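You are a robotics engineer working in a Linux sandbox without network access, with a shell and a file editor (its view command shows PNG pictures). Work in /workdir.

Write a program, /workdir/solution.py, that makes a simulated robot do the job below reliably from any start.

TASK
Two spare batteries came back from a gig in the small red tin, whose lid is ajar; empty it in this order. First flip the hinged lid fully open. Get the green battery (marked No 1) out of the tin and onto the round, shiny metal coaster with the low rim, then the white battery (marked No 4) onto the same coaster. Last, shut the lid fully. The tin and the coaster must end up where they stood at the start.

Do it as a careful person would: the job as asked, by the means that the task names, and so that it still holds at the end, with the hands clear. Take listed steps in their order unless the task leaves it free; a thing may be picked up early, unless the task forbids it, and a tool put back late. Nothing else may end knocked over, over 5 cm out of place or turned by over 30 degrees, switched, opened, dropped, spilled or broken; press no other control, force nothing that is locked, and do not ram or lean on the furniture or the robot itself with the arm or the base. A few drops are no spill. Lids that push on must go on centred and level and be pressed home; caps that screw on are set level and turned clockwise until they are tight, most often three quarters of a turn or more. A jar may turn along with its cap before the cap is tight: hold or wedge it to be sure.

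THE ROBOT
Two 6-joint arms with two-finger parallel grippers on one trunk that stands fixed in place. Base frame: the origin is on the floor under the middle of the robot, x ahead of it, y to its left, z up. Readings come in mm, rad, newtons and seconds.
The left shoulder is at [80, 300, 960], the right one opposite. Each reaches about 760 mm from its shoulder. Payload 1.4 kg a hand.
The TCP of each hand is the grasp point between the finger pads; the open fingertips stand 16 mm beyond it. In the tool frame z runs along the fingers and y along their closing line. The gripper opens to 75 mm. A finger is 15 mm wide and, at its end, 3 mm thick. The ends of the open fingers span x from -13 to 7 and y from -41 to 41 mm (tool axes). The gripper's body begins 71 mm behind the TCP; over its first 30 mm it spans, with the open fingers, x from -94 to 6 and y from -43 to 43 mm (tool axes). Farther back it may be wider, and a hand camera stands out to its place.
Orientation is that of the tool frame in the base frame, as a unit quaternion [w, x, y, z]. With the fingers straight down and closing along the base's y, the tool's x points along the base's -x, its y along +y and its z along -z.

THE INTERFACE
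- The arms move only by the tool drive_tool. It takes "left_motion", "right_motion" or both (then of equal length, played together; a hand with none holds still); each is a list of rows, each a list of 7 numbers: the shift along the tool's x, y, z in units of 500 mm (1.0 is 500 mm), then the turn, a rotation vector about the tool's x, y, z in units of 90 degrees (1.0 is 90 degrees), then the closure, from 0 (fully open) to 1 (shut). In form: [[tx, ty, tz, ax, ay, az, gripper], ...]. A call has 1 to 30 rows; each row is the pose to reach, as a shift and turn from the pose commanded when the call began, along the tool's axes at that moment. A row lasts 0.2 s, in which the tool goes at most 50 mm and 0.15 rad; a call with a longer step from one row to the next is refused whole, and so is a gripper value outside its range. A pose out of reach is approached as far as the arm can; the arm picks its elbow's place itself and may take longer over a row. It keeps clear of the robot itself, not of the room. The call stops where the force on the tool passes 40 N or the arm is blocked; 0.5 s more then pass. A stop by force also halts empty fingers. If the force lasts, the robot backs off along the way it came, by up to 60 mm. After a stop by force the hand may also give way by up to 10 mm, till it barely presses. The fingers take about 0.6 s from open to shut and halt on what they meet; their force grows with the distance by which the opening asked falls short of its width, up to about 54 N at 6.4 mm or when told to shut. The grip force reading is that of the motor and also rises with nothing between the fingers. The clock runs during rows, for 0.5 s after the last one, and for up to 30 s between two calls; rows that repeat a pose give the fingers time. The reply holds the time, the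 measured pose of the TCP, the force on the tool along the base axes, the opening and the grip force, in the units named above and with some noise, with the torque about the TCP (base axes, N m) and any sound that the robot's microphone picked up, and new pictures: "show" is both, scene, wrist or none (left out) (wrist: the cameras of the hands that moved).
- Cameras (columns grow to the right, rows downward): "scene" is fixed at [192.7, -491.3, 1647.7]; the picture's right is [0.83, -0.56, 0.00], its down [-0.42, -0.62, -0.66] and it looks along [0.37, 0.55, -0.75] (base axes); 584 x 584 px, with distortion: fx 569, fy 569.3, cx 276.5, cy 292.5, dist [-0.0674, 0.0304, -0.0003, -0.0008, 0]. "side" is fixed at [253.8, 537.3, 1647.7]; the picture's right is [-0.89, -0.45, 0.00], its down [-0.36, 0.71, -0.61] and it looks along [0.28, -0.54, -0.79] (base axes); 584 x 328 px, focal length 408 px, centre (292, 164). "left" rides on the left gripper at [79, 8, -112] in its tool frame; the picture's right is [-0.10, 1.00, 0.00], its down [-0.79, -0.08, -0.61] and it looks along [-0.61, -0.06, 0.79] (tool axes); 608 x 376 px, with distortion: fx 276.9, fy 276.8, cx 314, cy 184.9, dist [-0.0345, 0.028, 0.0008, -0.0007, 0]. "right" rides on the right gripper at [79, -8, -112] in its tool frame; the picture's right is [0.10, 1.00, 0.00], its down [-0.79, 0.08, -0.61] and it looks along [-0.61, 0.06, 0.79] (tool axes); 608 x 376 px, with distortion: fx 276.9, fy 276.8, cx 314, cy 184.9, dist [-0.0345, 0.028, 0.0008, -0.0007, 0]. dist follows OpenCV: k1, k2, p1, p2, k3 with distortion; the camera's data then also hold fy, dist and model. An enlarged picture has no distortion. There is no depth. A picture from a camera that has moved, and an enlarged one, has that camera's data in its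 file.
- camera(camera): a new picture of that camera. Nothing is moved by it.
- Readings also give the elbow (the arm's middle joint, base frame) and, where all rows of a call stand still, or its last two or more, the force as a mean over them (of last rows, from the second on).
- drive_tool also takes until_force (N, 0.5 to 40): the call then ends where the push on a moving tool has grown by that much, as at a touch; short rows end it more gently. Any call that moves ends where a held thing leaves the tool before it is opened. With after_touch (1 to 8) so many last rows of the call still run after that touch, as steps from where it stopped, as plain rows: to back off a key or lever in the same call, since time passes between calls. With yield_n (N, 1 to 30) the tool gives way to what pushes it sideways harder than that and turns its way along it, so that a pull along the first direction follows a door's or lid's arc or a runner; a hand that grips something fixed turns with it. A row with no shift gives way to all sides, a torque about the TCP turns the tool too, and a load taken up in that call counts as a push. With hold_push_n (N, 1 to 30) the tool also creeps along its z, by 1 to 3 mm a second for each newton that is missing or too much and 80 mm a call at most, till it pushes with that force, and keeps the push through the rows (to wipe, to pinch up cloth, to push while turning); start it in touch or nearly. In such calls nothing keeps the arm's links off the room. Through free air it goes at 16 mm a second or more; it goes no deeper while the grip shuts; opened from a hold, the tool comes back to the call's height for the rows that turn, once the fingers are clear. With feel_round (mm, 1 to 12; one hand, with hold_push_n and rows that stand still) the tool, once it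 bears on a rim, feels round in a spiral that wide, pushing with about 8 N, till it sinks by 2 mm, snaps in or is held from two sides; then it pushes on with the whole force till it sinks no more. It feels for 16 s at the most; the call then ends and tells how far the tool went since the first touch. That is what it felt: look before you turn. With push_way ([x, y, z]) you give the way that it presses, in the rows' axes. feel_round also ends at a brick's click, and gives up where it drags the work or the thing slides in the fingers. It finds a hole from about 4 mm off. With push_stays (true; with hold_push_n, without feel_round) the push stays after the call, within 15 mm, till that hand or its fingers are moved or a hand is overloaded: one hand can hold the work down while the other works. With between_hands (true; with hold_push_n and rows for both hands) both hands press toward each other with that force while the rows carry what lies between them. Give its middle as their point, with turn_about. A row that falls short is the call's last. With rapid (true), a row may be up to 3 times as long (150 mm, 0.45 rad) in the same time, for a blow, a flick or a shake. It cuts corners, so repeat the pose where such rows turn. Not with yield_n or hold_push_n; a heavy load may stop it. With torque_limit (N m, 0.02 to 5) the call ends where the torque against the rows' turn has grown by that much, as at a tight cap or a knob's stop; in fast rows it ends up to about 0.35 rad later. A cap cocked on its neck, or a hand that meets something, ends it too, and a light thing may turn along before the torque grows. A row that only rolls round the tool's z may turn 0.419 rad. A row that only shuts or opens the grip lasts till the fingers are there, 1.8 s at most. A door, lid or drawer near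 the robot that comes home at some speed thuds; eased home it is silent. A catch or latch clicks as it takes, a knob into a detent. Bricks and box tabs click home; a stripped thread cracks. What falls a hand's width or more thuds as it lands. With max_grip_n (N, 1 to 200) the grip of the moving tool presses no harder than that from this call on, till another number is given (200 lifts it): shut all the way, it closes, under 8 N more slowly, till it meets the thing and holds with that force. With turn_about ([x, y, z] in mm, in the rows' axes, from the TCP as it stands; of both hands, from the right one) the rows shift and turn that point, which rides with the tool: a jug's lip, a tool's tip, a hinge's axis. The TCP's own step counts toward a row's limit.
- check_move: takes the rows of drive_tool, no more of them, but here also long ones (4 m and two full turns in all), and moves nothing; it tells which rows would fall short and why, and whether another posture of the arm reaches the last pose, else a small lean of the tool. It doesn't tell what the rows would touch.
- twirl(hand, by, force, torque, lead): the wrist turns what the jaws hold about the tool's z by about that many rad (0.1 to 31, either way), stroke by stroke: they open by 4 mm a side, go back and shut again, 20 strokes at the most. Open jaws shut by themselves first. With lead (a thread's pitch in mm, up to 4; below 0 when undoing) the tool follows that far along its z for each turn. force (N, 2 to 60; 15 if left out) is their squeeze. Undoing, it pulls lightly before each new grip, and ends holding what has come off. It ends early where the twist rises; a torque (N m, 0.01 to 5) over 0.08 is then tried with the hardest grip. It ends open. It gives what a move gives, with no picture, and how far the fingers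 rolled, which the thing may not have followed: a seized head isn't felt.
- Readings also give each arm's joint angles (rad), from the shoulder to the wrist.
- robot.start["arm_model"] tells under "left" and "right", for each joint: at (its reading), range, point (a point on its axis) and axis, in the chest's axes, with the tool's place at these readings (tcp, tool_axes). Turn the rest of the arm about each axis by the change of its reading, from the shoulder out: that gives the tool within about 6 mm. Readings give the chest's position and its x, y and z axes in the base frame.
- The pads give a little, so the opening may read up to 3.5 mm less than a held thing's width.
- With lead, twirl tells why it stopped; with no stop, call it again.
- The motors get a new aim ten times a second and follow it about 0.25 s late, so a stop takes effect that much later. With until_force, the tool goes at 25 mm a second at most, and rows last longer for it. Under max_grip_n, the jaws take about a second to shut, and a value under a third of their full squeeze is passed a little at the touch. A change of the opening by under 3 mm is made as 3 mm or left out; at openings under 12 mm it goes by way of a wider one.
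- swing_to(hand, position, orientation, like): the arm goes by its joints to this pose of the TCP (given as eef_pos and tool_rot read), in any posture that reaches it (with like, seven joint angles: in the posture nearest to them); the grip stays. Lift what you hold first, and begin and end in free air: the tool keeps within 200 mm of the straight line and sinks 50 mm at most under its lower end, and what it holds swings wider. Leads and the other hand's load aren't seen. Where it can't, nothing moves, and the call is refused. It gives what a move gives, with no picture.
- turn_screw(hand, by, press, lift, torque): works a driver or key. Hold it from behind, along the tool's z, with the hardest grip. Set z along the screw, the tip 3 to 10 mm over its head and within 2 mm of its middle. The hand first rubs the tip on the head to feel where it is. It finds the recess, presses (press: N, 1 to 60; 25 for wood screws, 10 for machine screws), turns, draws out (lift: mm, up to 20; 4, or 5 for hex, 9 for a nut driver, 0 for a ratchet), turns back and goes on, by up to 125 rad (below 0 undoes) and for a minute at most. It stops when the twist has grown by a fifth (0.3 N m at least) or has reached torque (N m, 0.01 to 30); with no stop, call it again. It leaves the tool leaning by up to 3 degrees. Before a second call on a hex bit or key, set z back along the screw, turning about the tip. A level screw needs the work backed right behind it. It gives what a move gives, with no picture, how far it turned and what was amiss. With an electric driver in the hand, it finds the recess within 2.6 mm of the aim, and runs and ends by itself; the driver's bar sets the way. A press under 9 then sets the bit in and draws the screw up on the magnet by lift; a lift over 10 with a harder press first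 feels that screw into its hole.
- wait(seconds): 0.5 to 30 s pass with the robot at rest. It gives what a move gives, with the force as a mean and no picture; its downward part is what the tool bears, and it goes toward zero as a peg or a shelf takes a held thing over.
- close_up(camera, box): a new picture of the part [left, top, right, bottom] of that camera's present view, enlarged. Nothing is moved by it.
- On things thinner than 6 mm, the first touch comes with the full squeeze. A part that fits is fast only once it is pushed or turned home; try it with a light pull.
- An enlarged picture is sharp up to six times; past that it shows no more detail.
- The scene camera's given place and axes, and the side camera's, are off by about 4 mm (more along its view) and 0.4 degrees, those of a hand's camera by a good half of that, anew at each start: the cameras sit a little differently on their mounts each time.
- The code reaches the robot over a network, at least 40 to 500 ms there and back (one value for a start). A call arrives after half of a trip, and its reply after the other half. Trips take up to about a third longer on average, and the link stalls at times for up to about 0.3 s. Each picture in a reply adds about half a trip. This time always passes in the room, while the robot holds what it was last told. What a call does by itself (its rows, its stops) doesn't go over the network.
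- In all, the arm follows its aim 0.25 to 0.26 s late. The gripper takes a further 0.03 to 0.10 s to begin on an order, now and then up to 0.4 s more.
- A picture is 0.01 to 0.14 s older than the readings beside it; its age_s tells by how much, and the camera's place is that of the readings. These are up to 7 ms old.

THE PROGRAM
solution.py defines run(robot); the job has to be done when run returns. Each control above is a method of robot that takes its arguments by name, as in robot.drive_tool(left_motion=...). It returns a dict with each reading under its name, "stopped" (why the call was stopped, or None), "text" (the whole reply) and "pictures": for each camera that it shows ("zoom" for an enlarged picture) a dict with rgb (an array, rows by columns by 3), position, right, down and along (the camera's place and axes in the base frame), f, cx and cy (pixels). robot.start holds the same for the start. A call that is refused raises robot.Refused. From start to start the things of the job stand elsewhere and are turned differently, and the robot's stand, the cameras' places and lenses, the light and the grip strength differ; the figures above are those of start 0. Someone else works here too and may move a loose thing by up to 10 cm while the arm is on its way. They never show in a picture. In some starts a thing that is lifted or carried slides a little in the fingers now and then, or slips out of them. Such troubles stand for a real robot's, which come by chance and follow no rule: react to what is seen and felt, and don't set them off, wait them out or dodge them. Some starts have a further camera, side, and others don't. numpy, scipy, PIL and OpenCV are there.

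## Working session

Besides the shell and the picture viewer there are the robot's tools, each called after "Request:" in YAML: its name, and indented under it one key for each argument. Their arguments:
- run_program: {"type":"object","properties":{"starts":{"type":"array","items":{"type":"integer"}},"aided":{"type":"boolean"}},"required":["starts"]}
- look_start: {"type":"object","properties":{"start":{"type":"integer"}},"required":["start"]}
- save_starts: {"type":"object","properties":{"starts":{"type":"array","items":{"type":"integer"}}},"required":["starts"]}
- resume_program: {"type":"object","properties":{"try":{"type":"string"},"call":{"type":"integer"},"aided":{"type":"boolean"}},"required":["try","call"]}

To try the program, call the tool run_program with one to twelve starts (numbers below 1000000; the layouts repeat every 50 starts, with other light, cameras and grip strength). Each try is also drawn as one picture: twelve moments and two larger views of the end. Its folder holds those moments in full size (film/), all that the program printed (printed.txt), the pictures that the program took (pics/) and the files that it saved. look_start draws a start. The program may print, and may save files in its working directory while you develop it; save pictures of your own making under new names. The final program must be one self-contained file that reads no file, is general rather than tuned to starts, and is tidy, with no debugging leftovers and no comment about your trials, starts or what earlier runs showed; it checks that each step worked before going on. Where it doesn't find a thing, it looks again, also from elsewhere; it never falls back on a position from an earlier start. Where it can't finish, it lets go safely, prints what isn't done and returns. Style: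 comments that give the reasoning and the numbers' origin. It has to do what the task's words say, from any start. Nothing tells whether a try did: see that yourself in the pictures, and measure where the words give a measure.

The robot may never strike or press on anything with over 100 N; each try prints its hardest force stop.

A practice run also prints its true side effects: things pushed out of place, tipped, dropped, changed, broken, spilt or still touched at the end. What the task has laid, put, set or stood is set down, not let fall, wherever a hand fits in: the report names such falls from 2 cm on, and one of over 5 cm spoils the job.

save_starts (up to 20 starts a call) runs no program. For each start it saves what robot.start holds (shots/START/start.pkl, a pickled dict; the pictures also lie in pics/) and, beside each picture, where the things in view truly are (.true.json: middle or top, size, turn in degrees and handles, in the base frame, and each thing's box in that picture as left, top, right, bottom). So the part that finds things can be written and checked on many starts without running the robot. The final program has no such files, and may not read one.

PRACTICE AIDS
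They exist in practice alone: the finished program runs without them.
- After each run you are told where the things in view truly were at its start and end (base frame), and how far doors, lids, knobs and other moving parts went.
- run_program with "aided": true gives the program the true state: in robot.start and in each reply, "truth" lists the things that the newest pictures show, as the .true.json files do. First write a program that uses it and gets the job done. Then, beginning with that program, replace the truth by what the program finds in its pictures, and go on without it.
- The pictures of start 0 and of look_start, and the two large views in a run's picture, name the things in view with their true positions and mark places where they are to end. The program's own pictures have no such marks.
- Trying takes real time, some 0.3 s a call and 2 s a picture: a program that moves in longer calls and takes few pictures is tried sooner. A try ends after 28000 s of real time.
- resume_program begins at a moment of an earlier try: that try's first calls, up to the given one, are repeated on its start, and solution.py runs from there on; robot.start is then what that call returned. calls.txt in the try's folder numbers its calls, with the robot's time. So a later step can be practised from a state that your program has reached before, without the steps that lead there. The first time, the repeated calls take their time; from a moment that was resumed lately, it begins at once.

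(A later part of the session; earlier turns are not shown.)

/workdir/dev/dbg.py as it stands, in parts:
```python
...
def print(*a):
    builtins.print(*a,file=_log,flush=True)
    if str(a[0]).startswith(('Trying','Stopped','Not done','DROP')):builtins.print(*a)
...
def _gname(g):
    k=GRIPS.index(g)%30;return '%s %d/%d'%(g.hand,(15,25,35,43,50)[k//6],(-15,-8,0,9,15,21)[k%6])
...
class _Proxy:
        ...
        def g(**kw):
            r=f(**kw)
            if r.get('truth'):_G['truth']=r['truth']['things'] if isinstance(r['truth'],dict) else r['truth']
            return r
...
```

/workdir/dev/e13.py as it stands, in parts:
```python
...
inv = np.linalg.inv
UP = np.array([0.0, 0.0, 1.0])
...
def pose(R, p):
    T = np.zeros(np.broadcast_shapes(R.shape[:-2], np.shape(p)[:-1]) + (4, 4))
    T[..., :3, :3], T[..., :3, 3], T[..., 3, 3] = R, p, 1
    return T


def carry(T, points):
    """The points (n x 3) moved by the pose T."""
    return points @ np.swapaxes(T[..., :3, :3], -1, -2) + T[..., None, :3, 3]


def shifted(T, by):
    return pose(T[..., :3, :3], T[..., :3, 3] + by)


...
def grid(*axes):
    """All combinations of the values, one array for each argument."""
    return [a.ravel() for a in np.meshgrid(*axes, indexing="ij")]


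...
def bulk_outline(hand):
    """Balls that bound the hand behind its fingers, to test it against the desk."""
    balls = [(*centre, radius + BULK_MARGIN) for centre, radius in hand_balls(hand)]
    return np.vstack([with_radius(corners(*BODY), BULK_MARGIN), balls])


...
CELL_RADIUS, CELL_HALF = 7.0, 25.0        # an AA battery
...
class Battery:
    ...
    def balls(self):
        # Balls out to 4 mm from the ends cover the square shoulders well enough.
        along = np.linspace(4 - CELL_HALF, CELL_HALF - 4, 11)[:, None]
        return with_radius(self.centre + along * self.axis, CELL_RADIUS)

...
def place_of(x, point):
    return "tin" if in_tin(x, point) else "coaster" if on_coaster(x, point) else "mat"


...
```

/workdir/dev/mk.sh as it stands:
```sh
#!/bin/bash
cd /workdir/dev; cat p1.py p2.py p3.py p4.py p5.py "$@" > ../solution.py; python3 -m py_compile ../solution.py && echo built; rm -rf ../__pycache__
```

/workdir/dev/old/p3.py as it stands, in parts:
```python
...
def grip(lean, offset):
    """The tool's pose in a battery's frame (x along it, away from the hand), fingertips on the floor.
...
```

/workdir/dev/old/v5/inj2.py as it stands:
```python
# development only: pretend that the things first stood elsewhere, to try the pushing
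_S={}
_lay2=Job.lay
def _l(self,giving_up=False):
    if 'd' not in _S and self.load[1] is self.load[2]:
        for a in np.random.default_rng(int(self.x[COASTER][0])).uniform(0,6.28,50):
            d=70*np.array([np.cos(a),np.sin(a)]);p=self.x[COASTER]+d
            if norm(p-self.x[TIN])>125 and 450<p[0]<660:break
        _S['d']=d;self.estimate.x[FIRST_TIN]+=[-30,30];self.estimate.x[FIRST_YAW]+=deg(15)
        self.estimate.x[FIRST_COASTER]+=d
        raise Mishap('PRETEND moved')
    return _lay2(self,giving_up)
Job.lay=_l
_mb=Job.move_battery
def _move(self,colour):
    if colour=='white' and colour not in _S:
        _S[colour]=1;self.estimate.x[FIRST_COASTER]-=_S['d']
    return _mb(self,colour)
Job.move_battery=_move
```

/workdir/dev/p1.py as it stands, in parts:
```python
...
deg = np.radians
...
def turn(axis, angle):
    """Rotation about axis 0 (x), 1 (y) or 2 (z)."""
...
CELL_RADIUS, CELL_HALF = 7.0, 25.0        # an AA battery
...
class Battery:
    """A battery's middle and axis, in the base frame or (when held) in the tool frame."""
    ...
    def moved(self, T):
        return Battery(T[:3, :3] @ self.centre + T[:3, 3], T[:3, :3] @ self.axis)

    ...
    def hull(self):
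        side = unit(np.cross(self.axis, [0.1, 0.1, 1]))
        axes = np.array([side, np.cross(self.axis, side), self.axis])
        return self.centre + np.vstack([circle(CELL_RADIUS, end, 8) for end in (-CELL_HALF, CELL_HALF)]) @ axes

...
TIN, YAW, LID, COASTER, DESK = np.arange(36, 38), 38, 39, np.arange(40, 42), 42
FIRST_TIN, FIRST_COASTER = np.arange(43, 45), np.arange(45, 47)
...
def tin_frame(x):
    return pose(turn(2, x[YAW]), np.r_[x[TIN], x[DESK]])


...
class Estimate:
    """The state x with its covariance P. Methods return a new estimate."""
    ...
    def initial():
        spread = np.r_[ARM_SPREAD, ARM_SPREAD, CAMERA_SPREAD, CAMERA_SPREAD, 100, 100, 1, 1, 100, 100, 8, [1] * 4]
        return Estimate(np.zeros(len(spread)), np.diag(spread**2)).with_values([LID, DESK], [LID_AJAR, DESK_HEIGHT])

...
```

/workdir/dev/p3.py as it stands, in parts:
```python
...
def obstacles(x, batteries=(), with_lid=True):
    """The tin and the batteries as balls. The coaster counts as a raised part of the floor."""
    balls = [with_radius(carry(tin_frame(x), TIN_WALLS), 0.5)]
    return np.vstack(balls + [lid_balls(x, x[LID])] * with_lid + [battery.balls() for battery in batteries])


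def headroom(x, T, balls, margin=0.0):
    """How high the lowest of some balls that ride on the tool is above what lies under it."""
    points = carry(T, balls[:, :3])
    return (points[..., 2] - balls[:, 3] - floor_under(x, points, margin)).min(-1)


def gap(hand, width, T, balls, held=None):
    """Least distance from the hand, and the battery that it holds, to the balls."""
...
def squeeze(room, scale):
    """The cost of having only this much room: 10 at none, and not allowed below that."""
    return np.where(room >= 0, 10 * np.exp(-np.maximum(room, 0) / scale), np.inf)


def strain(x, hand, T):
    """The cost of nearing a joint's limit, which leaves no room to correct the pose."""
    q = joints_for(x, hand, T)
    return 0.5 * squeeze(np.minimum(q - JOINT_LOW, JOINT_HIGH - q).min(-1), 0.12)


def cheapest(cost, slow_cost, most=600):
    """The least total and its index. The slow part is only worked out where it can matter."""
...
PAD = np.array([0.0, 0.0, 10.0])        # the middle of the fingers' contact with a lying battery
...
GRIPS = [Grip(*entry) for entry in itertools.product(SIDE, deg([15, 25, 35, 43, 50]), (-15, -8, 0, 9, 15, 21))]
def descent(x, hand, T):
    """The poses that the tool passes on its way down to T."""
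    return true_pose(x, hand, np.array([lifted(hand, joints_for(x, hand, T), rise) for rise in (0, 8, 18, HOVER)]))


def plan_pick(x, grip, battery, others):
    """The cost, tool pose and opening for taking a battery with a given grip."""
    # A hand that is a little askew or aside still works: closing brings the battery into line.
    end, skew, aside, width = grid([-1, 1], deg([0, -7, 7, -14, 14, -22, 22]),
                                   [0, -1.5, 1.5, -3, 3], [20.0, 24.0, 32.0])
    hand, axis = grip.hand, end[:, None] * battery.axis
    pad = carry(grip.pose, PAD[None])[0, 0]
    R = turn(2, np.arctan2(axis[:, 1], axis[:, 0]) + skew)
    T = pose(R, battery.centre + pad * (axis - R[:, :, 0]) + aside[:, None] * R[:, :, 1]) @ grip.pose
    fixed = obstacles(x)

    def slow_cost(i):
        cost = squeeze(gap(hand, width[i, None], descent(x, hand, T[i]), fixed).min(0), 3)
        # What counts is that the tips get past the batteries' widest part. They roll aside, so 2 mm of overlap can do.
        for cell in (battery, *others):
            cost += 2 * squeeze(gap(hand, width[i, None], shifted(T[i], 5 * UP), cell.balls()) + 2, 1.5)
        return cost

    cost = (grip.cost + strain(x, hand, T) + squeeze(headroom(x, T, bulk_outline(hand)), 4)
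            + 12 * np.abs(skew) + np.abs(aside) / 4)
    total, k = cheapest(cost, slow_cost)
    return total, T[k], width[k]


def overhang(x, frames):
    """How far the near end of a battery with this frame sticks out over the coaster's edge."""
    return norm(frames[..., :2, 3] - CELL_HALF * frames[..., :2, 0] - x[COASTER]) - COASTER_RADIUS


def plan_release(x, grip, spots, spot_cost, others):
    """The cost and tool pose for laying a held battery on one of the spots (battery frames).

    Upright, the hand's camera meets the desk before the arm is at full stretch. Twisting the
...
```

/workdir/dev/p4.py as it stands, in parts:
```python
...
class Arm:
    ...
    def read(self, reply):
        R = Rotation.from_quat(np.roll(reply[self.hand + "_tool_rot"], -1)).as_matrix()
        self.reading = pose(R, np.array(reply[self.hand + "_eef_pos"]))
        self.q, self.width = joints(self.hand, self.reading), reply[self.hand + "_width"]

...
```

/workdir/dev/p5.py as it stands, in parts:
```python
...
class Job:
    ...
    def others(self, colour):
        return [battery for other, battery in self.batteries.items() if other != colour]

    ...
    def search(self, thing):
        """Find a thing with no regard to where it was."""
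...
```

View /tmp/t.png

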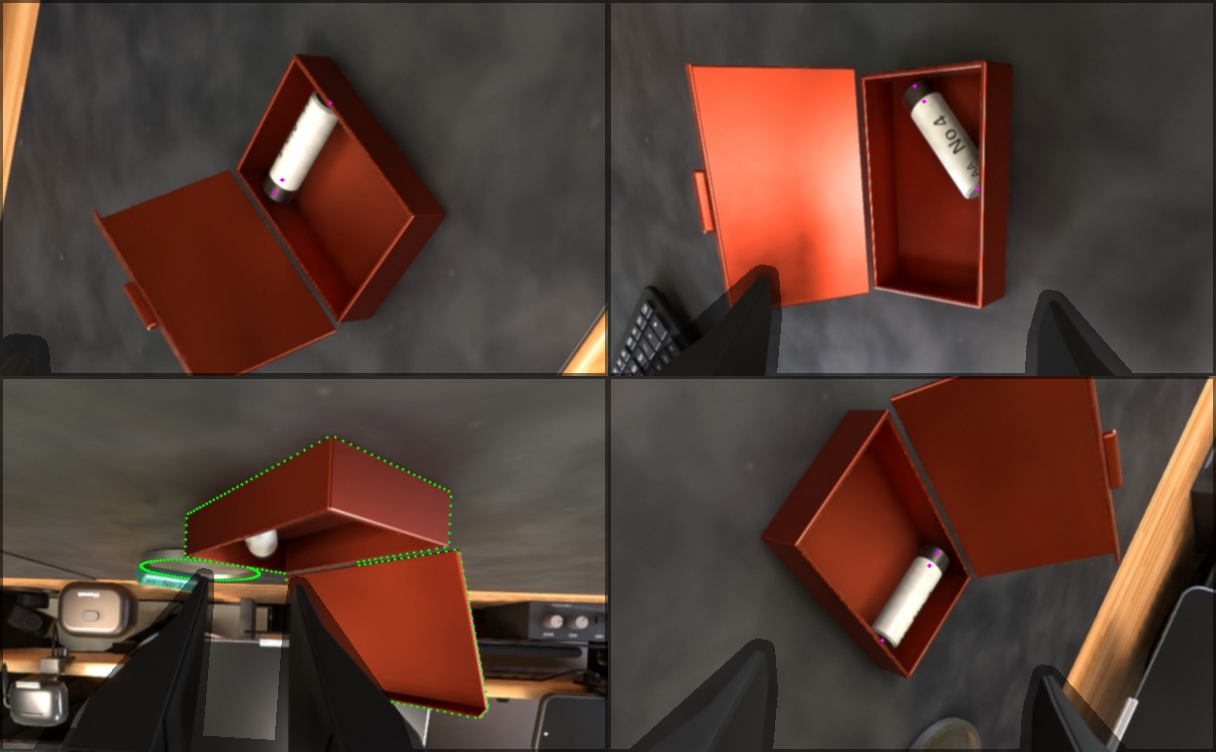

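```bash
cd /workdir/dev; cat t_carry.py; cat inj.py inj2.py inj3.py | head -80; grep -h "^PICK" ../runs/04[5-9]*/log.txt ../runs/050*/log.txt | awk '{print $2,$4,$6}' | sort -k2 -n -r | head -40 | tr '\n' ';'
```

```text
__name__='x';exec(open('t_plan.py').read())
def gname(g):
    k=GRIPS.index(g)%30;return g.hand[0],(15,25,35,43,50)[k//6],(-15,-8,0,9,15,21)[k%6]
def describe(x,b,oth,depth=0):
    t=time.time()
    g,tk=plan_carry(x,b,oth)
    if not g:return 'NONE',None
    pc,T,w=plan_pick(x,g,b,oth)
    rc,U=plan_release(x,g,*(coaster_spots(x,g,oth) if g is tk else relay_spots(x,tk,oth)),oth)
    if U is None:return 'NOREL',None
    nb=g.battery.moved(U);B=U@inv(g.pose)
    fall=nb.centre[2]-floor_under(x,nb.centre)-7;nb.centre[2]-=fall;nb.axis=unit(nb.axis*[1,1,0])
    nb.centre+=fall*np.tan(np.arcsin(B[2,1]))*unit(np.cross(UP,nb.axis))
    if not on_coaster(x,nb.centre) and depth<2:
        o2,nb2=describe(x,nb,oth,depth+1);return f'{"%s%d/%d"%gname(g)} p{pc:.0f} →'+o2,nb2
    o=f'{"%s%d/%d"%gname(g)} p{pc:.0f} r{rc:.1f} tw {np.degrees(np.arcsin(B[2,1])):.0f} sl {np.degrees(np.arcsin(-B[2,0])):.0f} fall {fall:.1f} R {norm(nb.centre[:2]-x[COASTER]):.0f}'
    so=norm((nb.centre-25*nb.axis)[:2]-x[COASTER])-43
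    if so>2:nb.centre+=min(so+5,g.overlap)*nb.axis;o+=f'>{norm(nb.centre[:2]-x[COASTER]):.0f}'
    return o+f' {time.time()-t:.1f}s',nb
if __name__=='x':
  for s in map(int,sys.argv[1:]) if sys.argv[1:] else range(50):
    x,(g,w)=state(s,114)
    o,ng=describe(x,g,[w]);o2=describe(x,w,[ng])[0] if ng else ''
    print(s,x[COASTER].round().astype(int),'|',o,'||',o2,flush=True)
# development only: let the battery go at chosen moments, to try the recovery
_S={'n':0}
def _drop(arm):
    print('DROP at',true_pose(_G['job'].x,arm.hand,arm.q)[:3,3])
    arm.closure=0.7;arm.play([arm.command]*3);arm.closure=1.0;arm.play([arm.command]*3)
_tr=Job.travel
def _travel(self,arm,q,room=15.0):
    if arm.held:
        _S['n']+=1
        what=PLAN.get(_S['n'])
        if what is not None:
            via = plan_route(self.x, arm.hand, arm.q, q, max(arm.width, 0), self.obstacles(), arm.held, room)
            path=fill_in(arm.hand,via,CARRYING);k=int(what*len(path))
            if k:arm.follow(list(path[:k]),CARRYING)
            _drop(arm)
    _tr(self,arm,q,room)
Job.travel=_travel
PLAN={1:0.0,2:0.7,5:0.0}
# development only: pretend that the things first stood elsewhere, to try the pushing
_S={}
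_lay2=Job.lay
def _l(self,aside=False):
    if 'd' not in _S and self.load[1] is self.load[2]:
        for a in np.random.default_rng(int(self.x[COASTER][0])).uniform(0,6.28,50):
            d=70*np.array([np.cos(a),np.sin(a)]);p=self.x[COASTER]+d
            if norm(p-self.x[TIN])>125 and 450<p[0]<660:break
        _S['d']=d;self.estimate.x[FIRST_TIN]+=[-30,30]
        self.estimate.x[FIRST_COASTER]+=d
        raise Mishap('PRETEND moved')
    return _lay2(self,aside)
Job.lay=_l
_mb=Job.move_battery
def _move(self,colour):
    if colour=='white' and colour not in _S:
        _S[colour]=1;self.estimate.x[FIRST_COASTER]-=_S['d']
    return _mb(self,colour)
Job.move_battery=_move
# development only: take the battery with another lean than believed, as if it had tilted in the fingers
_pp=plan_pick;_S={'on':False}
_pk3=Job.pick
def plan_pick(x,grip,battery,others):
    if _S['on']:grip=_S['g']
    return _pp(x,grip,battery,others)
def _pick3(self,colour,g,tk):
    if colour not in _S:
        _S[colour]=1
        for lean in (50,43):
            _S['g']=Grip(g.hand,deg(lean),15)
            if np.isfinite(_pp(self.x,_S['g'],self.batteries[colour],self.others(colour))[0]):break
        g=tk=GRIPS[30*(g.hand=='right')+(6*0+4)];_S['on']=True;print('DROP pretend tilt',lean-15)
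    try:return _pk3(self,colour,g,tk)
    finally:_S['on']=False
Job.pick=_pick3
white 31.8 20.0;white 21.2 24.0;white 17.8 32.0;green 16.1 20.0;green 14.1 20.0;white 12.1 24.0;green 12.1 20.0;green 11.4 20.0;green 11.2 20.0;green 10.3 20.0;green 9.9 32.0;green 9.8 24.0;green 9.4 20.0;white 9.3 24.0;green 8.9 20.0;green 8.3 20.0;green 8.2 32.0;green 8.1 20.0;white 7.9 24.0;green 7.9 20.0;white 7.5 20.0;white 7.3 24.0;green 7.0 20.0;white 6.9 32.0;green 6.8 20.0;green 6.7 20.0;white 6.4 24.0;green 6.1 20.0;white 6.0 24.0;white 5.8 20.0;green 5.8 20.0;green 5.7 20.0;green 5.6 20.0;green 5.5 32.0;green 5.2 20.0;green 5.2 20.0;green 5.1 32.0;green 5.1 20.0;green 5.1 20.0;white 5.0 32.0;
```

```bash
cd /workdir/dev; python3 - <<'EOF'
s=open('p3.py').read()
old='''        cost = squeeze(gap(hand, width[i, None], descent(x, hand, T[i]), fixed).min(0), 3)
        # What counts'''
new='''        # The fingers have to be clear of the tin as they shut, too, or they might have its wall between them.
        shutting = np.linspace(2 * CELL_RADIUS, width[i, None], 2, endpoint=False)
        free = np.vstack([gap(hand, width[i, None], descent(x, hand, T[i]), fixed), gap(hand, shutting, T[None, i], fixed)])
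        cost = squeeze(free.min(0), 3)
        # What counts'''
assert old in s
new='''        coming = gap(hand, width[i, None], descent(x, hand, T[i]), fixed).min(0)
        # The fingers have to stay clear as they shut, too, or they might have the tin's wall between them.
        shutting = [gap(hand, between, T[i], fixed) for between in (CELL_RADIUS + width[i, None] / 2, 2 * CELL_RADIUS)]
        cost = squeeze(np.min([coming, *shutting], 0), 3)
        # What counts'''
s=s.replace(old,new);open('p3.py','w').write(s)
EOF
cat t_plan.py | head -30
cat > t_any.py <<'EOF'
import sys,time,pickle
exec(open('p1.py').read()+open('p2.py').read()+open('p3.py').read())
np.set_printoptions(suppress=True,linewidth=200,precision=1)
def mkx(tx,ty):
    x=Estimate.initial().x.copy();x[TIN]=tx,ty;x[YAW]=deg(-40);x[LID]=deg(114.5);x[COASTER]=tx+130,ty-110;x[DESK]=933;x[FIRST_TIN]=x[TIN];x[FIRST_COASTER]=x[COASTER];return x
def rand_battery(x,rng):
    while 1:
        p=np.r_[rng.uniform([-37,-22],[37,22]),9];a=rng.uniform(0,np.pi)
        b=Battery(p,turn(2,a)[:,0]);h=b.hull()
        if (np.abs(h[:,:2])<[44.3,29.3]).all():return b.moved(tin_frame(x)),p,np.degrees(a)
if __name__=='__main__':
  rng=np.random.default_rng(0)
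  for tx,ty in [(620,0),(620,100),(570,50),(520,100),(520,150)]:
    x=mkx(tx,ty);res=[];t=time.time()
    for k in range(30):
        b,p,a=rand_battery(x,rng)
        c=min(plan_pick(x,g,b,[])[0] for g in GRIPS);res.append((c,p[0],p[1],a))
    res=np.array(res);print(tx,ty,'none',np.isinf(res[:,0]).sum(),'>20',(res[:,0]>20).sum(),'>12',(res[:,0]>12).sum(),f'{time.time()-t:.0f}s');print(res[res[:,0]>20].round().tolist(),flush=True)
EOF
timeout 570 python3 t_any.py
```

```text
import pickle,json,glob,time,sys
for f in('p1','p2','p3'):exec(open(f+'.py').read())
np.set_printoptions(suppress=True,linewidth=200,precision=1)
def truth(s):
    th=[t for f in glob.glob(f'../shots/{s}/pics/*.true.json') for t in json.load(open(f))['things']]
    return np.array([t for t in th if 'tin lid' in t['name']][0]['pivot'][:2])-[20.6,24.5],np.array([t for t in th if 'coaster' in t['name']][0]['centre'][:2])
def state(s,lid):
    tin,co=truth(s);x=Estimate.initial().x;x[TIN]=tin;x[COASTER]=x[FIRST_COASTER]=co;x[FIRST_TIN]=tin;x[YAW]=deg(-40);x[LID]=deg(lid)
    b=[Battery(np.r_[tin+d,942],np.array([1.,0,0])) for d in([-12,10],[13,-10])]
    return x,b
def att(h,T):
    z=T[:3,2];hd=np.arctan2(z[1],z[0]);ln=np.arccos(-z[2]);S=attitude(hd,ln).T@T[:3,:3]
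    return np.degrees([hd-bearing(h,T[:3,3]),ln,np.arctan2(S[1,0],S[0,0])])
if __name__=='__main__':
  seen=set()
  for s in range(50):
    tin=tuple(truth(s)[0].round(-1))
    if tin in seen:continue
    seen.add(tin);print(s,tin)
    for l0,l1 in((29.6,115),(115,0)):
        x,b=state(s,l0);o=f'  {l0}->{l1}'
        for h in SIDE:
            t=time.time();c,p=plan_stroke(x,h,b if l1 else [],deg(l1),2)
            o+=f' | {h} {c:.1f} {time.time()-t:.1f}s'
            if p is not None:o+=f' att {att(h,p[4])} tip {carry(inv(tin_frame(x)@lid_frame(x[LID]))@p[4],FINGERTIP[None])[0]}'
        print(o)
    x,b=state(s,115)
    for h in SIDE:
        c,T=plan_look(x,h,joints(h,pose(attitude(0,deg(25)),[426,300*SIDE[h],1060])),np.r_[x[TIN],953],obstacles(x,b),20)
        eye=(T@camera_mount(h))[:3,3]-np.r_[x[TIN],953];print('  look',h,round(c,1),att(h,T),'dist',norm(eye).round(),'elev',np.degrees(np.arcsin(unit(eye)[2])).round())
620 0 none 5 >20 5 >12 11 14s
[[inf, -1.0, 17.0, 168.0], [inf, -0.0, 1.0, 141.0], [inf, -3.0, 0.0, 142.0], [inf, 16.0, 3.0, 149.0], [inf, -18.0, -19.0, 3.0]]
620 100 none 6 >20 7 >12 12 16s
[[23.0, -24.0, 3.0, 96.0], [inf, 14.0, 4.0, 132.0], [inf, -10.0, 3.0, 101.0], [inf, 13.0, 3.0, 113.0], [inf, 19.0, -1.0, 128.0], [inf, -28.0, -3.0, 112.0], [inf, -17.0, 19.0, 5.0]]
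570 50 none 0 >20 2 >12 4 25s
[[22.0, 15.0, -2.0, 144.0], [37.0, -2.0, 4.0, 139.0]]
520 100 none 1 >20 1 >12 4 45s
[[inf, -13.0, -20.0, 179.0]]
520 150 none 0 >20 0 >12 2 42s
[]
```

```bash
cd /workdir/dev; cat > t_w.py <<'EOF'
__name__='x';exec(open('t_any.py').read())
def gname(g):
    k=GRIPS.index(g)%30;return '%s%d/%d'%(g.hand[0],(15,25,35,43,50)[k//6],(-15,-8,0,9,15,21)[k%6])
for tx,ty in [(620,0),(620,50),(620,100),(620,150),(570,0),(570,100),(520,50),(520,150)]:
    x=mkx(tx,ty);o=[]
    for dx,dy,a in [(13,-10,0),(13,-14,0),(13,-18,0),(13,-20,-10),(13,-24,-20),(13,-28,-33),(18,-18,0),(18,-16,10),(18,-12,25),(20,-12,42),(-12,10,0),(-12,16,0),(-12,20,-15),(0,0,0)]:
        b=Battery(np.array([tx+dx,ty+dy,942.]),turn(2,deg(a))[:,0])
        h=carry(inv(tin_frame(x)),b.hull());m=(np.array([44.3,29.3])-np.abs(h[:,:2])).min()
        cs=[plan_pick(x,g,b,[])[0] for g in GRIPS];k=np.argmin(cs)
        o.append(f'{cs[k]:.0f}{gname(GRIPS[k]) if np.isfinite(cs[k]) else ""}'+(f'({m:.0f})' if tx==620 and ty==0 else ''))
    print(tx,ty,' '.join(o),flush=True)
EOF
timeout 570 python3 t_w.py; cd ../runs; grep -h -B3 "^PICK white" 04[5-9]*/log.txt 050*/log.txt | grep "white.* tin \|fit tin" | awk '/fit tin/{match($0,/tin \[[^]]*\] yaw/);t=substr($0,RSTART+5,RLENGTH-10)} /white/{match($0,/tin \[[^]]*\]/);w=substr($0,RSTART+5,RLENGTH-6);split(t,a," ");split(w,b," ");match($0,/yaw [-0-9]*/);printf "%.0f,%.0f,%s; ",b[1]-a[1],b[2]-a[2],substr($0,RSTART+4,RLENGTH-4)}'
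```

```text
620 0 8r50/-8(4) 9r50/-8(2) 12r50/-8(-1) 15l50/0(-4) 16l50/0(-7) 16l50/9(-9) 12r50/0(-5) 9r50/0(-1) 6r50/0(1) 5r50/0(-0) 5l50/-8(5) 7l50/-8(1) 7l43/-8(-3) 7l50/-8(8)
620 50 5l50/-8 6l50/-8 10l50/-8 10l50/-8 13l50/-8 13l50/0 10l50/0 11l50/0 12l50/0 16r50/9 3l43/-8 5l43/-8 6l43/-8 5l43/0
620 100 3l43/0 6l43/0 9l50/-8 10l43/0 11l43/0 12l50/0 6l43/0 8l43/0 8l50/0 13l50/0 2l43/-8 5l35/0 6l35/0 2l43/-8
620 150 3l43/-8 5l43/-8 8l43/0 10l43/0 11l43/0 12l43/0 5l43/0 5l43/0 6l43/0 9l50/0 2l43/-8 4l35/0 5l35/0 2l43/-8
570 0 3r43/0 5r43/-8 8r43/0 10l43/0 11l43/0 12l43/0 5r43/0 4r43/0 2r43/0 3r43/0 2l43/-8 5l43/-8 6l35/0 3l43/-8
570 100 2l35/0 3l35/0 6l35/0 6l35/0 9l35/0 11l35/0 5l43/0 4l43/0 3l43/0 5r50/0 2l35/0 3l25/0 4l25/0 2l35/0
520 50 2l35/0 3l35/0 6l35/0 6l35/0 8l35/0 11l35/0 5l43/0 4l43/0 2r43/0 3r43/0 1l25/0 3l25/0 4l25/0 2l25/0
520 150 1l25/0 2l25/0 3l25/0 5l25/0 8l25/0 10l25/0 5l43/0 4l35/0 2l43/0 3l43/0 1l25/0 3l25/0 4l25/0 1l25/0
12,-11,-2; 8,-12,-23; 12,-11,-5; 12,-10,-2; 12,-13,-2; 12,-12,0; 12,-9,-4; 12,-11,-3; 12,-10,0; 12,-10,2; 12,-11,-0; 12,-10,0; 12,-10,-5; 12,-12,1; 12,-12,-2; 12,-17,-2; 12,-10,2; 12,-10,-2; 12,-11,-2; 12,-12,-2; 12,-11,-0; 12,-13,-4; 12,-13,-4; 
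```

```bash
cd /workdir/dev; cp p3.py old/v6/p3_sweep.py; python3 - <<'EOF'
s=open('p3.py').read()
old='''    # A hand that is a little askew or aside still works: closing brings the battery into line.
    end, skew, aside, width = grid([-1, 1], deg([0, -7, 7, -14, 14, -22, 22]),
                                   [0, -1.5, 1.5, -3, 3], [20.0, 24.0, 32.0])
'''
new='''    # A hand that is askew or a little aside still works: closing brings the battery into line.
    end, skew, aside, width = grid([-1, 1], deg([0, -7, 7, -14, 14, -22, 22, -32, 32, -43, 43, -55, 55]),
                                   [0, -1.5, 1.5, -3, 3], [20.0, 24.0, 32.0, 40.0, 48.0])
'''
assert old in s;s=s.replace(old,new)
old='''        cost = squeeze(np.min([coming, *shutting], 0), 3)
'''
new='''        cost = squeeze(np.min([coming, *shutting], 0), 3)
        # Swinging into line, the battery may shove the light tin aside by a few mm.
        cost += squeeze(gap(hand, 2 * CELL_RADIUS, T[i], fixed, grip.battery) + 6, 2)
'''
assert old in s;s=s.replace(old,new)
old='''            + 12 * np.abs(skew) + np.abs(aside) / 4)
'''
new='''            + 12 * np.abs(skew) + np.abs(aside) / 4
            + np.where(width * np.cos(skew) > 2 * CELL_RADIUS, 0, np.inf)
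            + np.where(abs(pad) + width / 2 * np.abs(np.sin(skew)) < CELL_HALF + 3, 0, np.inf))
'''
assert old in s;s=s.replace(old,new)
open('p3.py','w').write(s)
EOF
timeout 570 python3 t_any.py
```

```text
620 0 none 0 >20 1 >12 11 32s
[[29.0, -1.0, 17.0, 168.0]]
620 100 none 2 >20 5 >12 10 36s
[[23.0, -24.0, 3.0, 96.0], [24.0, 13.0, 3.0, 113.0], [23.0, 19.0, -1.0, 128.0], [inf, -28.0, -3.0, 112.0], [inf, -17.0, 19.0, 5.0]]
570 50 none 0 >20 0 >12 2 57s
[]
520 100 none 0 >20 0 >12 1 101s
[]
520 150 none 0 >20 0 >12 1 94s
[]
```

```bash
cd /workdir/dev; python3 - <<'EOF'
s=open('p3.py').read()
a=s.index('def plan_pick');b=s.index('def overhang')
new='''def plan_pick(x, grip, battery, others):
    """The cost, tool pose and opening for taking a battery with a given grip."""
    hand, pad = grip.hand, carry(grip.pose, PAD[None])[0, 0]
    # A hand that is askew or a little aside still works: closing brings the battery into line. The more
    # askew it is, the nearer to the middle it has to grip, or one finger would pass the battery's end.
    skews = deg([7, 14, 22, 32, 43, 55])
    skews = skews[abs(pad) + 33 * skews < CELL_HALF + 9.5]
    end, skew, aside, width = grid([-1, 1], np.r_[0, skews, -skews], [0, -1.5, 1.5, -3, 3], [20.0, 24, 32, 40, 48])
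    axis = end[:, None] * battery.axis
    R = turn(2, np.arctan2(axis[:, 1], axis[:, 0]) + skew)
    T = pose(R, battery.centre + pad * (axis - R[:, :, 0]) + aside[:, None] * R[:, :, 1]) @ grip.pose
    fixed = obstacles(x)

    def slow_cost(i):
        coming = gap(hand, width[i, None], descent(x, hand, T[i]), fixed).min(0)
        # The fingers have to stay clear as they shut, too, or they might have the tin's wall between them.
        shutting = [gap(hand, between, T[i], fixed) for between in (CELL_RADIUS + width[i, None] / 2, 2 * CELL_RADIUS)]
        cost = squeeze(np.min([coming, *shutting], 0), 3)
        # Swinging into line, the battery may shove the light tin aside by a few mm.
        cost += 0.5 * squeeze(gap(hand, 2 * CELL_RADIUS, T[i], fixed, grip.battery) + 6, 2)
        # What counts is that the tips get past the batteries' widest part. They roll aside, so 2 mm of overlap can do.
        for cell in (battery, *others):
            cost += 2 * squeeze(gap(hand, width[i, None], shifted(T[i], 5 * UP), cell.balls()) + 2, 1.5)
        return cost

    cost = (grip.cost + strain(x, hand, T) + squeeze(headroom(x, T, bulk_outline(hand)), 4)
            + 12 * np.abs(skew) + np.abs(aside) / 4 + (width - 20) / 100)
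    total, k = cheapest(np.where(width * np.cos(skew) > 2 * CELL_RADIUS, cost, np.inf), slow_cost)
    return total, T[k], width[k]


'''
s=s[:a]+new+s[b:];open('p3.py','w').write(s)
EOF
timeout 570 python3 t_any.py
cat > inj4.py <<'EOF'
# development only: force a large skew
_S={'on':None,'list':[55,43,55,43]}
_pk4=Job.pick;_grid=grid
def grid(*axes):
    if _S['on'] and len(axes)==4 and list(axes[0])==[-1,1]:axes=(axes[0],deg([_S['on'],-_S['on']]),*axes[2:])
    return _grid(*axes)
def _pick4(self,colour,g,tk):
    if _S['list']:
        _S['on']=_S['list'].pop(0)
        b,o=self.batteries[colour],self.others(colour)
        gs=[k for k in GRIPS if k.hand==g.hand and abs(carry(k.pose,PAD[None])[0,0])+33*deg(_S['on'])<34.5]
        best=min(gs,key=lambda k:plan_pick(self.x,k,b,o)[0])
        if np.isfinite(plan_pick(self.x,best,b,o)[0]):
            g=best;print('DROP pretend skew',_S['on'],_gname(g),place_of(self.x,b.centre))
            if place_of(self.x,b.centre)=='mat':tk=g
            else:tk=copy.copy(tk)
        else:_S['list'].insert(0,_S['on']);_S['on']=None
    try:return _pk4(self,colour,g,tk)
    finally:_S['on']=None
Job.pick=_pick4
EOF
./mk.sh dbg.py inj4.py
```

```text
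620 0 none 0 >20 1 >12 11 29s
[[29.0, -1.0, 17.0, 168.0]]
620 100 none 2 >20 6 >12 10 38s
[[23.0, -24.0, 3.0, 96.0], [22.0, 14.0, 4.0, 132.0], [24.0, 13.0, 3.0, 113.0], [22.0, 19.0, -1.0, 128.0], [inf, -28.0, -3.0, 112.0], [inf, -17.0, 19.0, 5.0]]
570 50 none 0 >20 0 >12 2 58s
[]
520 100 none 0 >20 0 >12 1 98s
[]
520 150 none 0 >20 0 >12 0 96s
[]
built
```

Request:
run_program:
  starts: [555]
  aided: true

```text
start 555: the program ran to its end; ended at 422 s after 192 calls; force stops 0; side effects: none; picture: runs/051_start555/film.png
truly, at the start (base frame, mm): pick tin lid middle [521.0, 101.0, 971.0], turned to 29.6 degrees (shut 0.0, open 115.0); rechargeable battery middle [508.0, 110.0, 942.0], turned -90.0 degrees; metal coaster middle [575.0, -51.0, 937.0], turned -146.0 degrees; rechargeable battery middle [533.0, 90.0, 942.0], turned -90.0 degrees; desk up key middle [382.0, -546.0, 887.0], slid to -0.0 (shut 0.0, open 2.0); desk down key middle [382.0, -572.0, 887.0], slid to -0.0 (shut 0.0, open 2.0); clear key middle [520.0, 369.0, 946.0], slid to -0.0 (shut 0.0, open 2.0); keypad full stop key middle [520.0, 388.0, 946.0], slid to -0.0 (shut 0.0, open 2.0); keypad zero key middle [520.0, 416.0, 946.0], slid to -0.0 (shut 0.0, open 2.0); right arrow key middle [520.0, 449.0, 946.0], slid to -0.0 (shut 0.0, open 2.0); down arrow key middle [520.0, 468.0, 946.0], slid to -0.0 (shut 0.0, open 2.0); keypad enter key middle [540.0, 369.0, 947.0], slid to -0.0 (shut 0.0, open 2.0); keypad three key middle [540.0, 388.0, 947.0], slid to -0.0 (shut 0.0, open 2.0); keypad two key middle [540.0, 406.0, 947.0], slid to -0.0 (shut 0.0, open 2.0); left arrow key middle [520.0, 486.0, 946.0], slid to -0.0 (shut 0.0, open 2.0); keypad one key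 middle [540.0, 425.0, 947.0], slid to -0.0 (shut 0.0, open 2.0)
truly, at the end (base frame, mm): pick tin lid middle [520.0, 98.0, 954.0], turned to -0.0 degrees (shut 0.0, open 115.0); rechargeable battery middle [577.0, -65.0, 948.0], turned -65.0 degrees; metal coaster middle [575.0, -51.0, 937.0], turned -146.0 degrees; rechargeable battery middle [564.0, -39.0, 948.0], turned -65.0 degrees; keypad full stop key middle [520.0, 388.0, 946.0], slid to -0.0 (shut 0.0, open 2.0); clear key middle [520.0, 369.0, 946.0], slid to -0.0 (shut 0.0, open 2.0); keypad zero key middle [520.0, 416.0, 946.0], slid to -0.0 (shut 0.0, open 2.0); right arrow key middle [520.0, 449.0, 946.0], slid to -0.0 (shut 0.0, open 2.0); down arrow key middle [520.0, 468.0, 946.0], slid to -0.0 (shut 0.0, open 2.0); keypad three key middle [540.0, 388.0, 947.0], slid to -0.0 (shut 0.0, open 2.0); keypad enter key middle [540.0, 369.0, 947.0], slid to -0.0 (shut 0.0, open 2.0); keypad two key middle [540.0, 406.0, 947.0], slid to -0.0 (shut 0.0, open 2.0); keypad one key middle [540.0, 425.0, 947.0], slid to -0.0 (shut 0.0, open 2.0); desk up key middle [382.0, -546.0, 887.0], slid to -0.0 (shut 0.0, open 2.0); left arrow key middle [520.0, 486.0, 946.0], slid to -0.0 (shut 0.0, open 2.0); up arrow key middle [540.0, 468.0, 947.0], slid to -0.0 (shut 0.0, open 2.0)
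truly, parts that move: pick tin lid turns from 0 (shut) to 115 (open) degrees: 29.6 at the start, -0 to 115 on the way, -0 at the end; desk up key slides from 0 (shut) to 2 (open) mm: -0 at the start, -0 to -0 on the way, -0 at the end; desk down key slides from 0 (shut) to 2 (open) mm: -0 at the start, -0 to -0 on the way, -0 at the end; clear key slides from 0 (shut) to 2 (open) mm: -0 at the start, -0 to -0 on the way, -0 at the end; keypad full stop key slides from 0 (shut) to 2 (open) mm: -0 at the start, -0 to -0 on the way, -0 at the end; keypad zero key slides from 0 (shut) to 2 (open) mm: -0 at the start, -0 to -0 on the way, -0 at the end; right arrow key slides from 0 (shut) to 2 (open) mm: -0 at the start, -0 to -0 on the way, -0 at the end; down arrow key slides from 0 (shut) to 2 (open) mm: -0 at the start, -0 to -0 on the way, -0 at the end
DROP pretend skew 55 left 43/0 tin
DROP pretend skew 43 right 35/0 mat
Trying again: the tin was not seen where it was expected
DROP pretend skew 55 left 25/0 tin
DROP pretend skew 43 right 35/0 mat
```

```bash
cd /workdir/runs/051_start555; grep -v "^    [lr]" log.txt | grep -A7 "^DROP" | cut -c1-140 | grep -v "^--" | head -44
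```

```text
DROP pretend skew 55 left 43/0 tin
PICK green cost 45.0 w 32.0 at [506.3 101.5 952.9]
    open 32.0 -> 32.0 t 95.2
  [22] fit tin left q 0.92 s 1.7 tin [524.5  96.9] yaw -39.9 lid 115.2 co [579.4 -54.3] desk 934.6 0.1s
    open 0.0 -> 13.1 t 111.5
LAY green cost 1.6 at [491.9 -28.7 941.6] yaw -15 twist 0 slope -0
    open 0.0 -> 13.8 t 122.3
    open 17.8 -> 17.6 t 129.5
DROP pretend skew 43 right 35/0 mat
PICK green cost 9.6 w 48.0 at [490.5 -31.1 951.5]
    open 48.0 -> 49.6 t 164.5
    open 0.0 -> 13.1 t 175.0
LAY green cost 0.6 at [579.1 -67.7 949.7] yaw 25 twist 0 slope 0
  [30] fit coaster right q 0.93 s 1.0 tin [525.9  98.3] yaw -38.2 lid 115.1 co [579.2 -54.3] desk 934.7 0.1s
  [31] fit coaster right q 0.96 s 0.4 tin [525.9  98.3] yaw -38.2 lid 115.1 co [579.1 -54.3] desk 934.7 0.1s
    open 0.0 -> 13.8 t 185.7
DROP pretend skew 55 left 25/0 tin
PICK white cost 27.9 w 40.0 at [537.1  88.6 953.8]
    open 40.0 -> 40.6 t 245.1
  [49] fit tin left q 0.94 s 0.7 tin [527.1  98.3] yaw -38.3 lid 115.2 co [579.3 -54.6] desk 934.6 0.1s
    open 0.0 -> 13.1 t 254.4
LAY white cost 2.1 at [493.2  -3.2 941.6] yaw -30 twist 0 slope -0
    open 0.0 -> 13.8 t 263.8
    open 17.8 -> 17.6 t 270.4
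DROP pretend skew 43 right 35/0 mat
PICK white cost 9.6 w 48.0 at [485.4  -4.7 951.4]
    open 48.0 -> 48.0 t 309.4
    open 0.0 -> 13.1 t 324.1
LAY white cost 1.8 at [567.4 -43.3 949.5] yaw 25 twist 0 slope 0
  [60] fit coaster right q 0.95 s 0.6 tin [526.6  97.7] yaw -37.9 lid 115.2 co [579.2 -54.4] desk 934.6 0.1s
    open 0.0 -> 13.8 t 334.4
    open 17.8 -> 17.6 t 340.6
```

```bash
cd /workdir/runs; python3 - <<'EOF'
import re,glob,cv2,numpy as np
ims=[]
for d in ['049_start511','050_start535','050_start546','051_start555']:
    L=open(d+'/log.txt').read().split('\n')
    for i,l in enumerate(L):
        if l.startswith('Trying again: the tin was not'):
            j=i-1
            while L[j].startswith('  ['):j-=1
            for k in range(j+1,i):print(d,L[k][:110])
            n=int(re.search(r'\[(\d+)\]',L[j+1]).group(1));f=glob.glob(f'{d}/d{n:02d}_*')[0];ims.append(cv2.resize(cv2.imread(f),(608,376)))
while len(ims)%2:ims.append(ims[0]*0)
cv2.imwrite('/tmp/t.png',np.vstack([np.hstack(ims[k:k+2]) for k in range(0,len(ims),2)]))
EOF
```

```text
049_start511   [25] fit tin right q 0.69 s 2.6 tin [571.2 102.7] yaw -38.2 lid 114.5 co [682.6 -45.6] desk 932.6 0.1s
049_start511   [26] fit tin scene q 0.82 s 0.4 tin [573.2 101.2] yaw -40.2 lid 114.1 co [684.2 -46. ] desk 932.2 0.3s
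049_start511   [27] fit tin scene q 0.82 s 1.3 tin [573.2 101.2] yaw -40.2 lid 114.0 co [684.2 -46. ] desk 932.2 0.3s
049_start511   [28] fit tin scene q 0.10 s 2.6 tin [404.3 221.1] yaw -252.8 lid 128.9 co [684.1 -46. ] desk 932.1 0.4s
049_start511   [29] fit tin side q 0.49 s 0.3 tin [571.2  98.9] yaw -40.2 lid 113.1 co [684.2 -45.9] desk 932.1 0.3s
049_start511   [30] fit tin side q 0.28 s 5.6 tin [599.3 156.9] yaw -84.7 lid 101.0 co [684.2 -45.9] desk 932.1 0.4s
049_start511   [31] fit tin side q 0.64 s 4.0 tin [280.4 546. ] yaw -180.1 lid 100.6 co [684.1 -46. ] desk 932.1 0.3s
049_start511   [32] fit tin right q 0.16 s 1.6 tin [646.4 212.5] yaw -346.3 lid 120.6 co [684.1 -46. ] desk 931.7 0.5s
049_start511   [33] fit tin right q 0.72 s 1.1 tin [556.1 116.9] yaw -35.1 lid 123.5 co [684.2 -45.9] desk 932.8 0.5s
049_start511   [34] fit tin right q 0.45 s 0.6 tin [344.2  18.2] yaw -12.1 lid 114.6 co [684.2 -45.9] desk 932.1 0.7s
050_start535   [26] fit tin right q 0.70 s 2.8 tin [618.5  99.6] yaw -40.6 lid 115.2 co [763.   -8.3] desk 934.6 0.1s
050_start535   [27] fit tin scene q 0.96 s 0.7 tin [619.3  99.9] yaw -39.9 lid 115.3 co [763.8  -7.6] desk 934.5 0.1s
050_start535   [31] fit tin right q 0.67 s 2.9 tin [617.6  98. ] yaw -40.1 lid 114.6 co [762.   -9.6] desk 934.2 0.1s
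050_start535   [32] fit tin scene q 0.96 s 0.7 tin [618.   99.1] yaw -40.0 lid 115.3 co [762.4  -8.6] desk 934.7 0.1s
050_start546   [26] fit tin right q 0.67 s 1.2 tin [628.4  97.2] yaw -39.9 lid 113.9 co [767.7 -14.7] desk 928.7 0.1s
050_start546   [27] fit tin scene q 0.26 s 1.7 tin [646.5  95.1] yaw -308.7 lid 99.6 co [767.4 -15.3] desk 927.7 0.3s
050_start546   [28] fit tin scene q 0.29 s 2.4 tin [371.6  16.4] yaw -269.7 lid 118.4 co [767.4 -15.3] desk 927.7 0.3s
050_start546   [29] fit tin scene q 0.26 s 0.9 tin [324.5  44.9] yaw -10.3 lid 114.0 co [767.4 -15.3] desk 927.7 0.3s
050_start546   [30] fit tin side q 0.92 s 0.8 tin [626.8  95.9] yaw -40.0 lid 114.2 co [767.  -15.5] desk 927.9 0.3s
051_start555   [36] fit tin right q 0.67 s 1.2 tin [526.   98.3] yaw -38.4 lid 114.5 co [578.5 -53.6] desk 934.7 0.1s
051_start555   [37] fit tin scene q 0.63 s 6.3 tin [527.  99.] yaw -38.3 lid 109.0 co [578.7 -53.7] desk 934.5 0.3s
051_start555   [38] fit tin scene q 0.32 s 6.4 tin [539.6 122.3] yaw -38.0 lid 139.3 co [578.8 -53.6] desk 934.7 0.3s
051_start555   [39] fit tin scene q 0.33 s 2.3 tin [ 812.1 -132.5] yaw -270.0 lid 127.2 co [578.8 -53.6] desk 934.7 0.3s
051_start555   [40] fit tin side q 1.00 s 0.3 tin [527.1  98.4] yaw -38.4 lid 115.2 co [578.8 -53.7] desk 934.8 0.1s
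```

View /tmp/t.png

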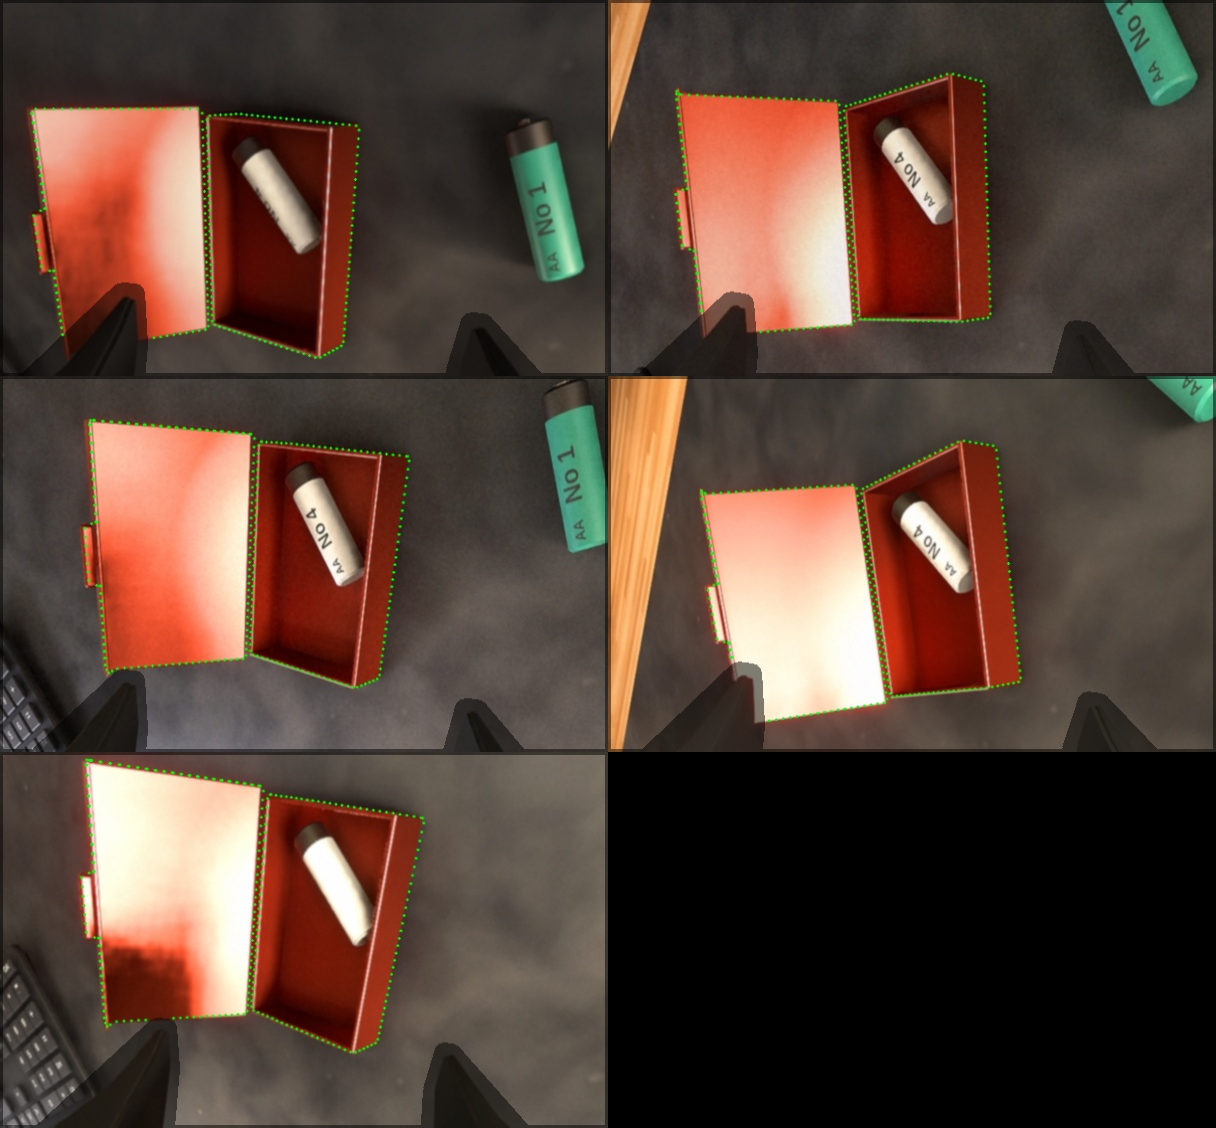

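```bash
cd /workdir/runs; python3 - <<'EOF'
import re,glob,numpy as np
pat=re.compile(r'\[(\d+)\] fit tin (\w+) q ([\d.]+) s ([\d.]+) tin \[ *([-\d.]+) +([-\d.]+) *\] yaw ([-\d.]+) lid ([-\d.]+)')
out=[]
for d in sorted(glob.glob('0[345]*_start*')):
    try:txt=open(d+'/log.txt').read()
    except: 
        try:txt=open(d+'/printed.txt').read()
        except:continue
    L=txt.split('\n')
    F=[(i,pat.search(l)) for i,l in enumerate(L)];F=[(i,m) for i,m in F if m]
    for k,(i,m) in enumerate(F):
        q,s=float(m[3]),float(m[4])
        if m[2] in('left','right') and 0.5<=q<0.72 and s<6 and L[i-1].startswith('    ') and re.search(r'w 7[45]',L[i-1]):
            nx=[n for _,n in F[k+1:] if float(n[3])>0.85 and n[2] in('left','right')]
            if nx:
                n=nx[0];v=np.array([float(m[j])-float(n[j]) for j in(5,6,7,8)])
                out.append((q,s,d[:12],m[1],v.round(1).tolist()))
for o in sorted(out):print(o)
EOF
```

```text
(0.61, 0.9, '049_start510', '25', [-0.5, -1.0, 0.9, 0.1])
(0.66, 1.4, '050_start535', '101', [0.0, -0.2, 0.0, 0.2])
(0.67, 1.1, '039_start70', '34', [0.1, 0.5, 0.2, 0.0])
(0.67, 1.2, '050_start546', '26', [2.2, 0.7, 0.1, 0.1])
(0.67, 1.2, '051_start555', '36', [-1.0, 0.0, 0.0, -0.6])
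(0.67, 2.9, '050_start535', '31', [-0.1, -0.5, -0.1, -0.6])
(0.68, 1.0, '050_start546', '60', [-0.6, 0.1, -0.2, 0.0])
(0.69, 2.6, '049_start511', '25', [-0.2, 1.8, 1.9, -0.1])
(0.7, 2.8, '050_start535', '26', [0.4, 0.4, -0.6, 0.0])
(0.71, 0.8, '032_start94', '60', [-0.2, 0.7, 0.2, -0.1])
(0.71, 1.2, '049_start510', '29', [-0.6, -0.4, 0.8, 0.2])
```

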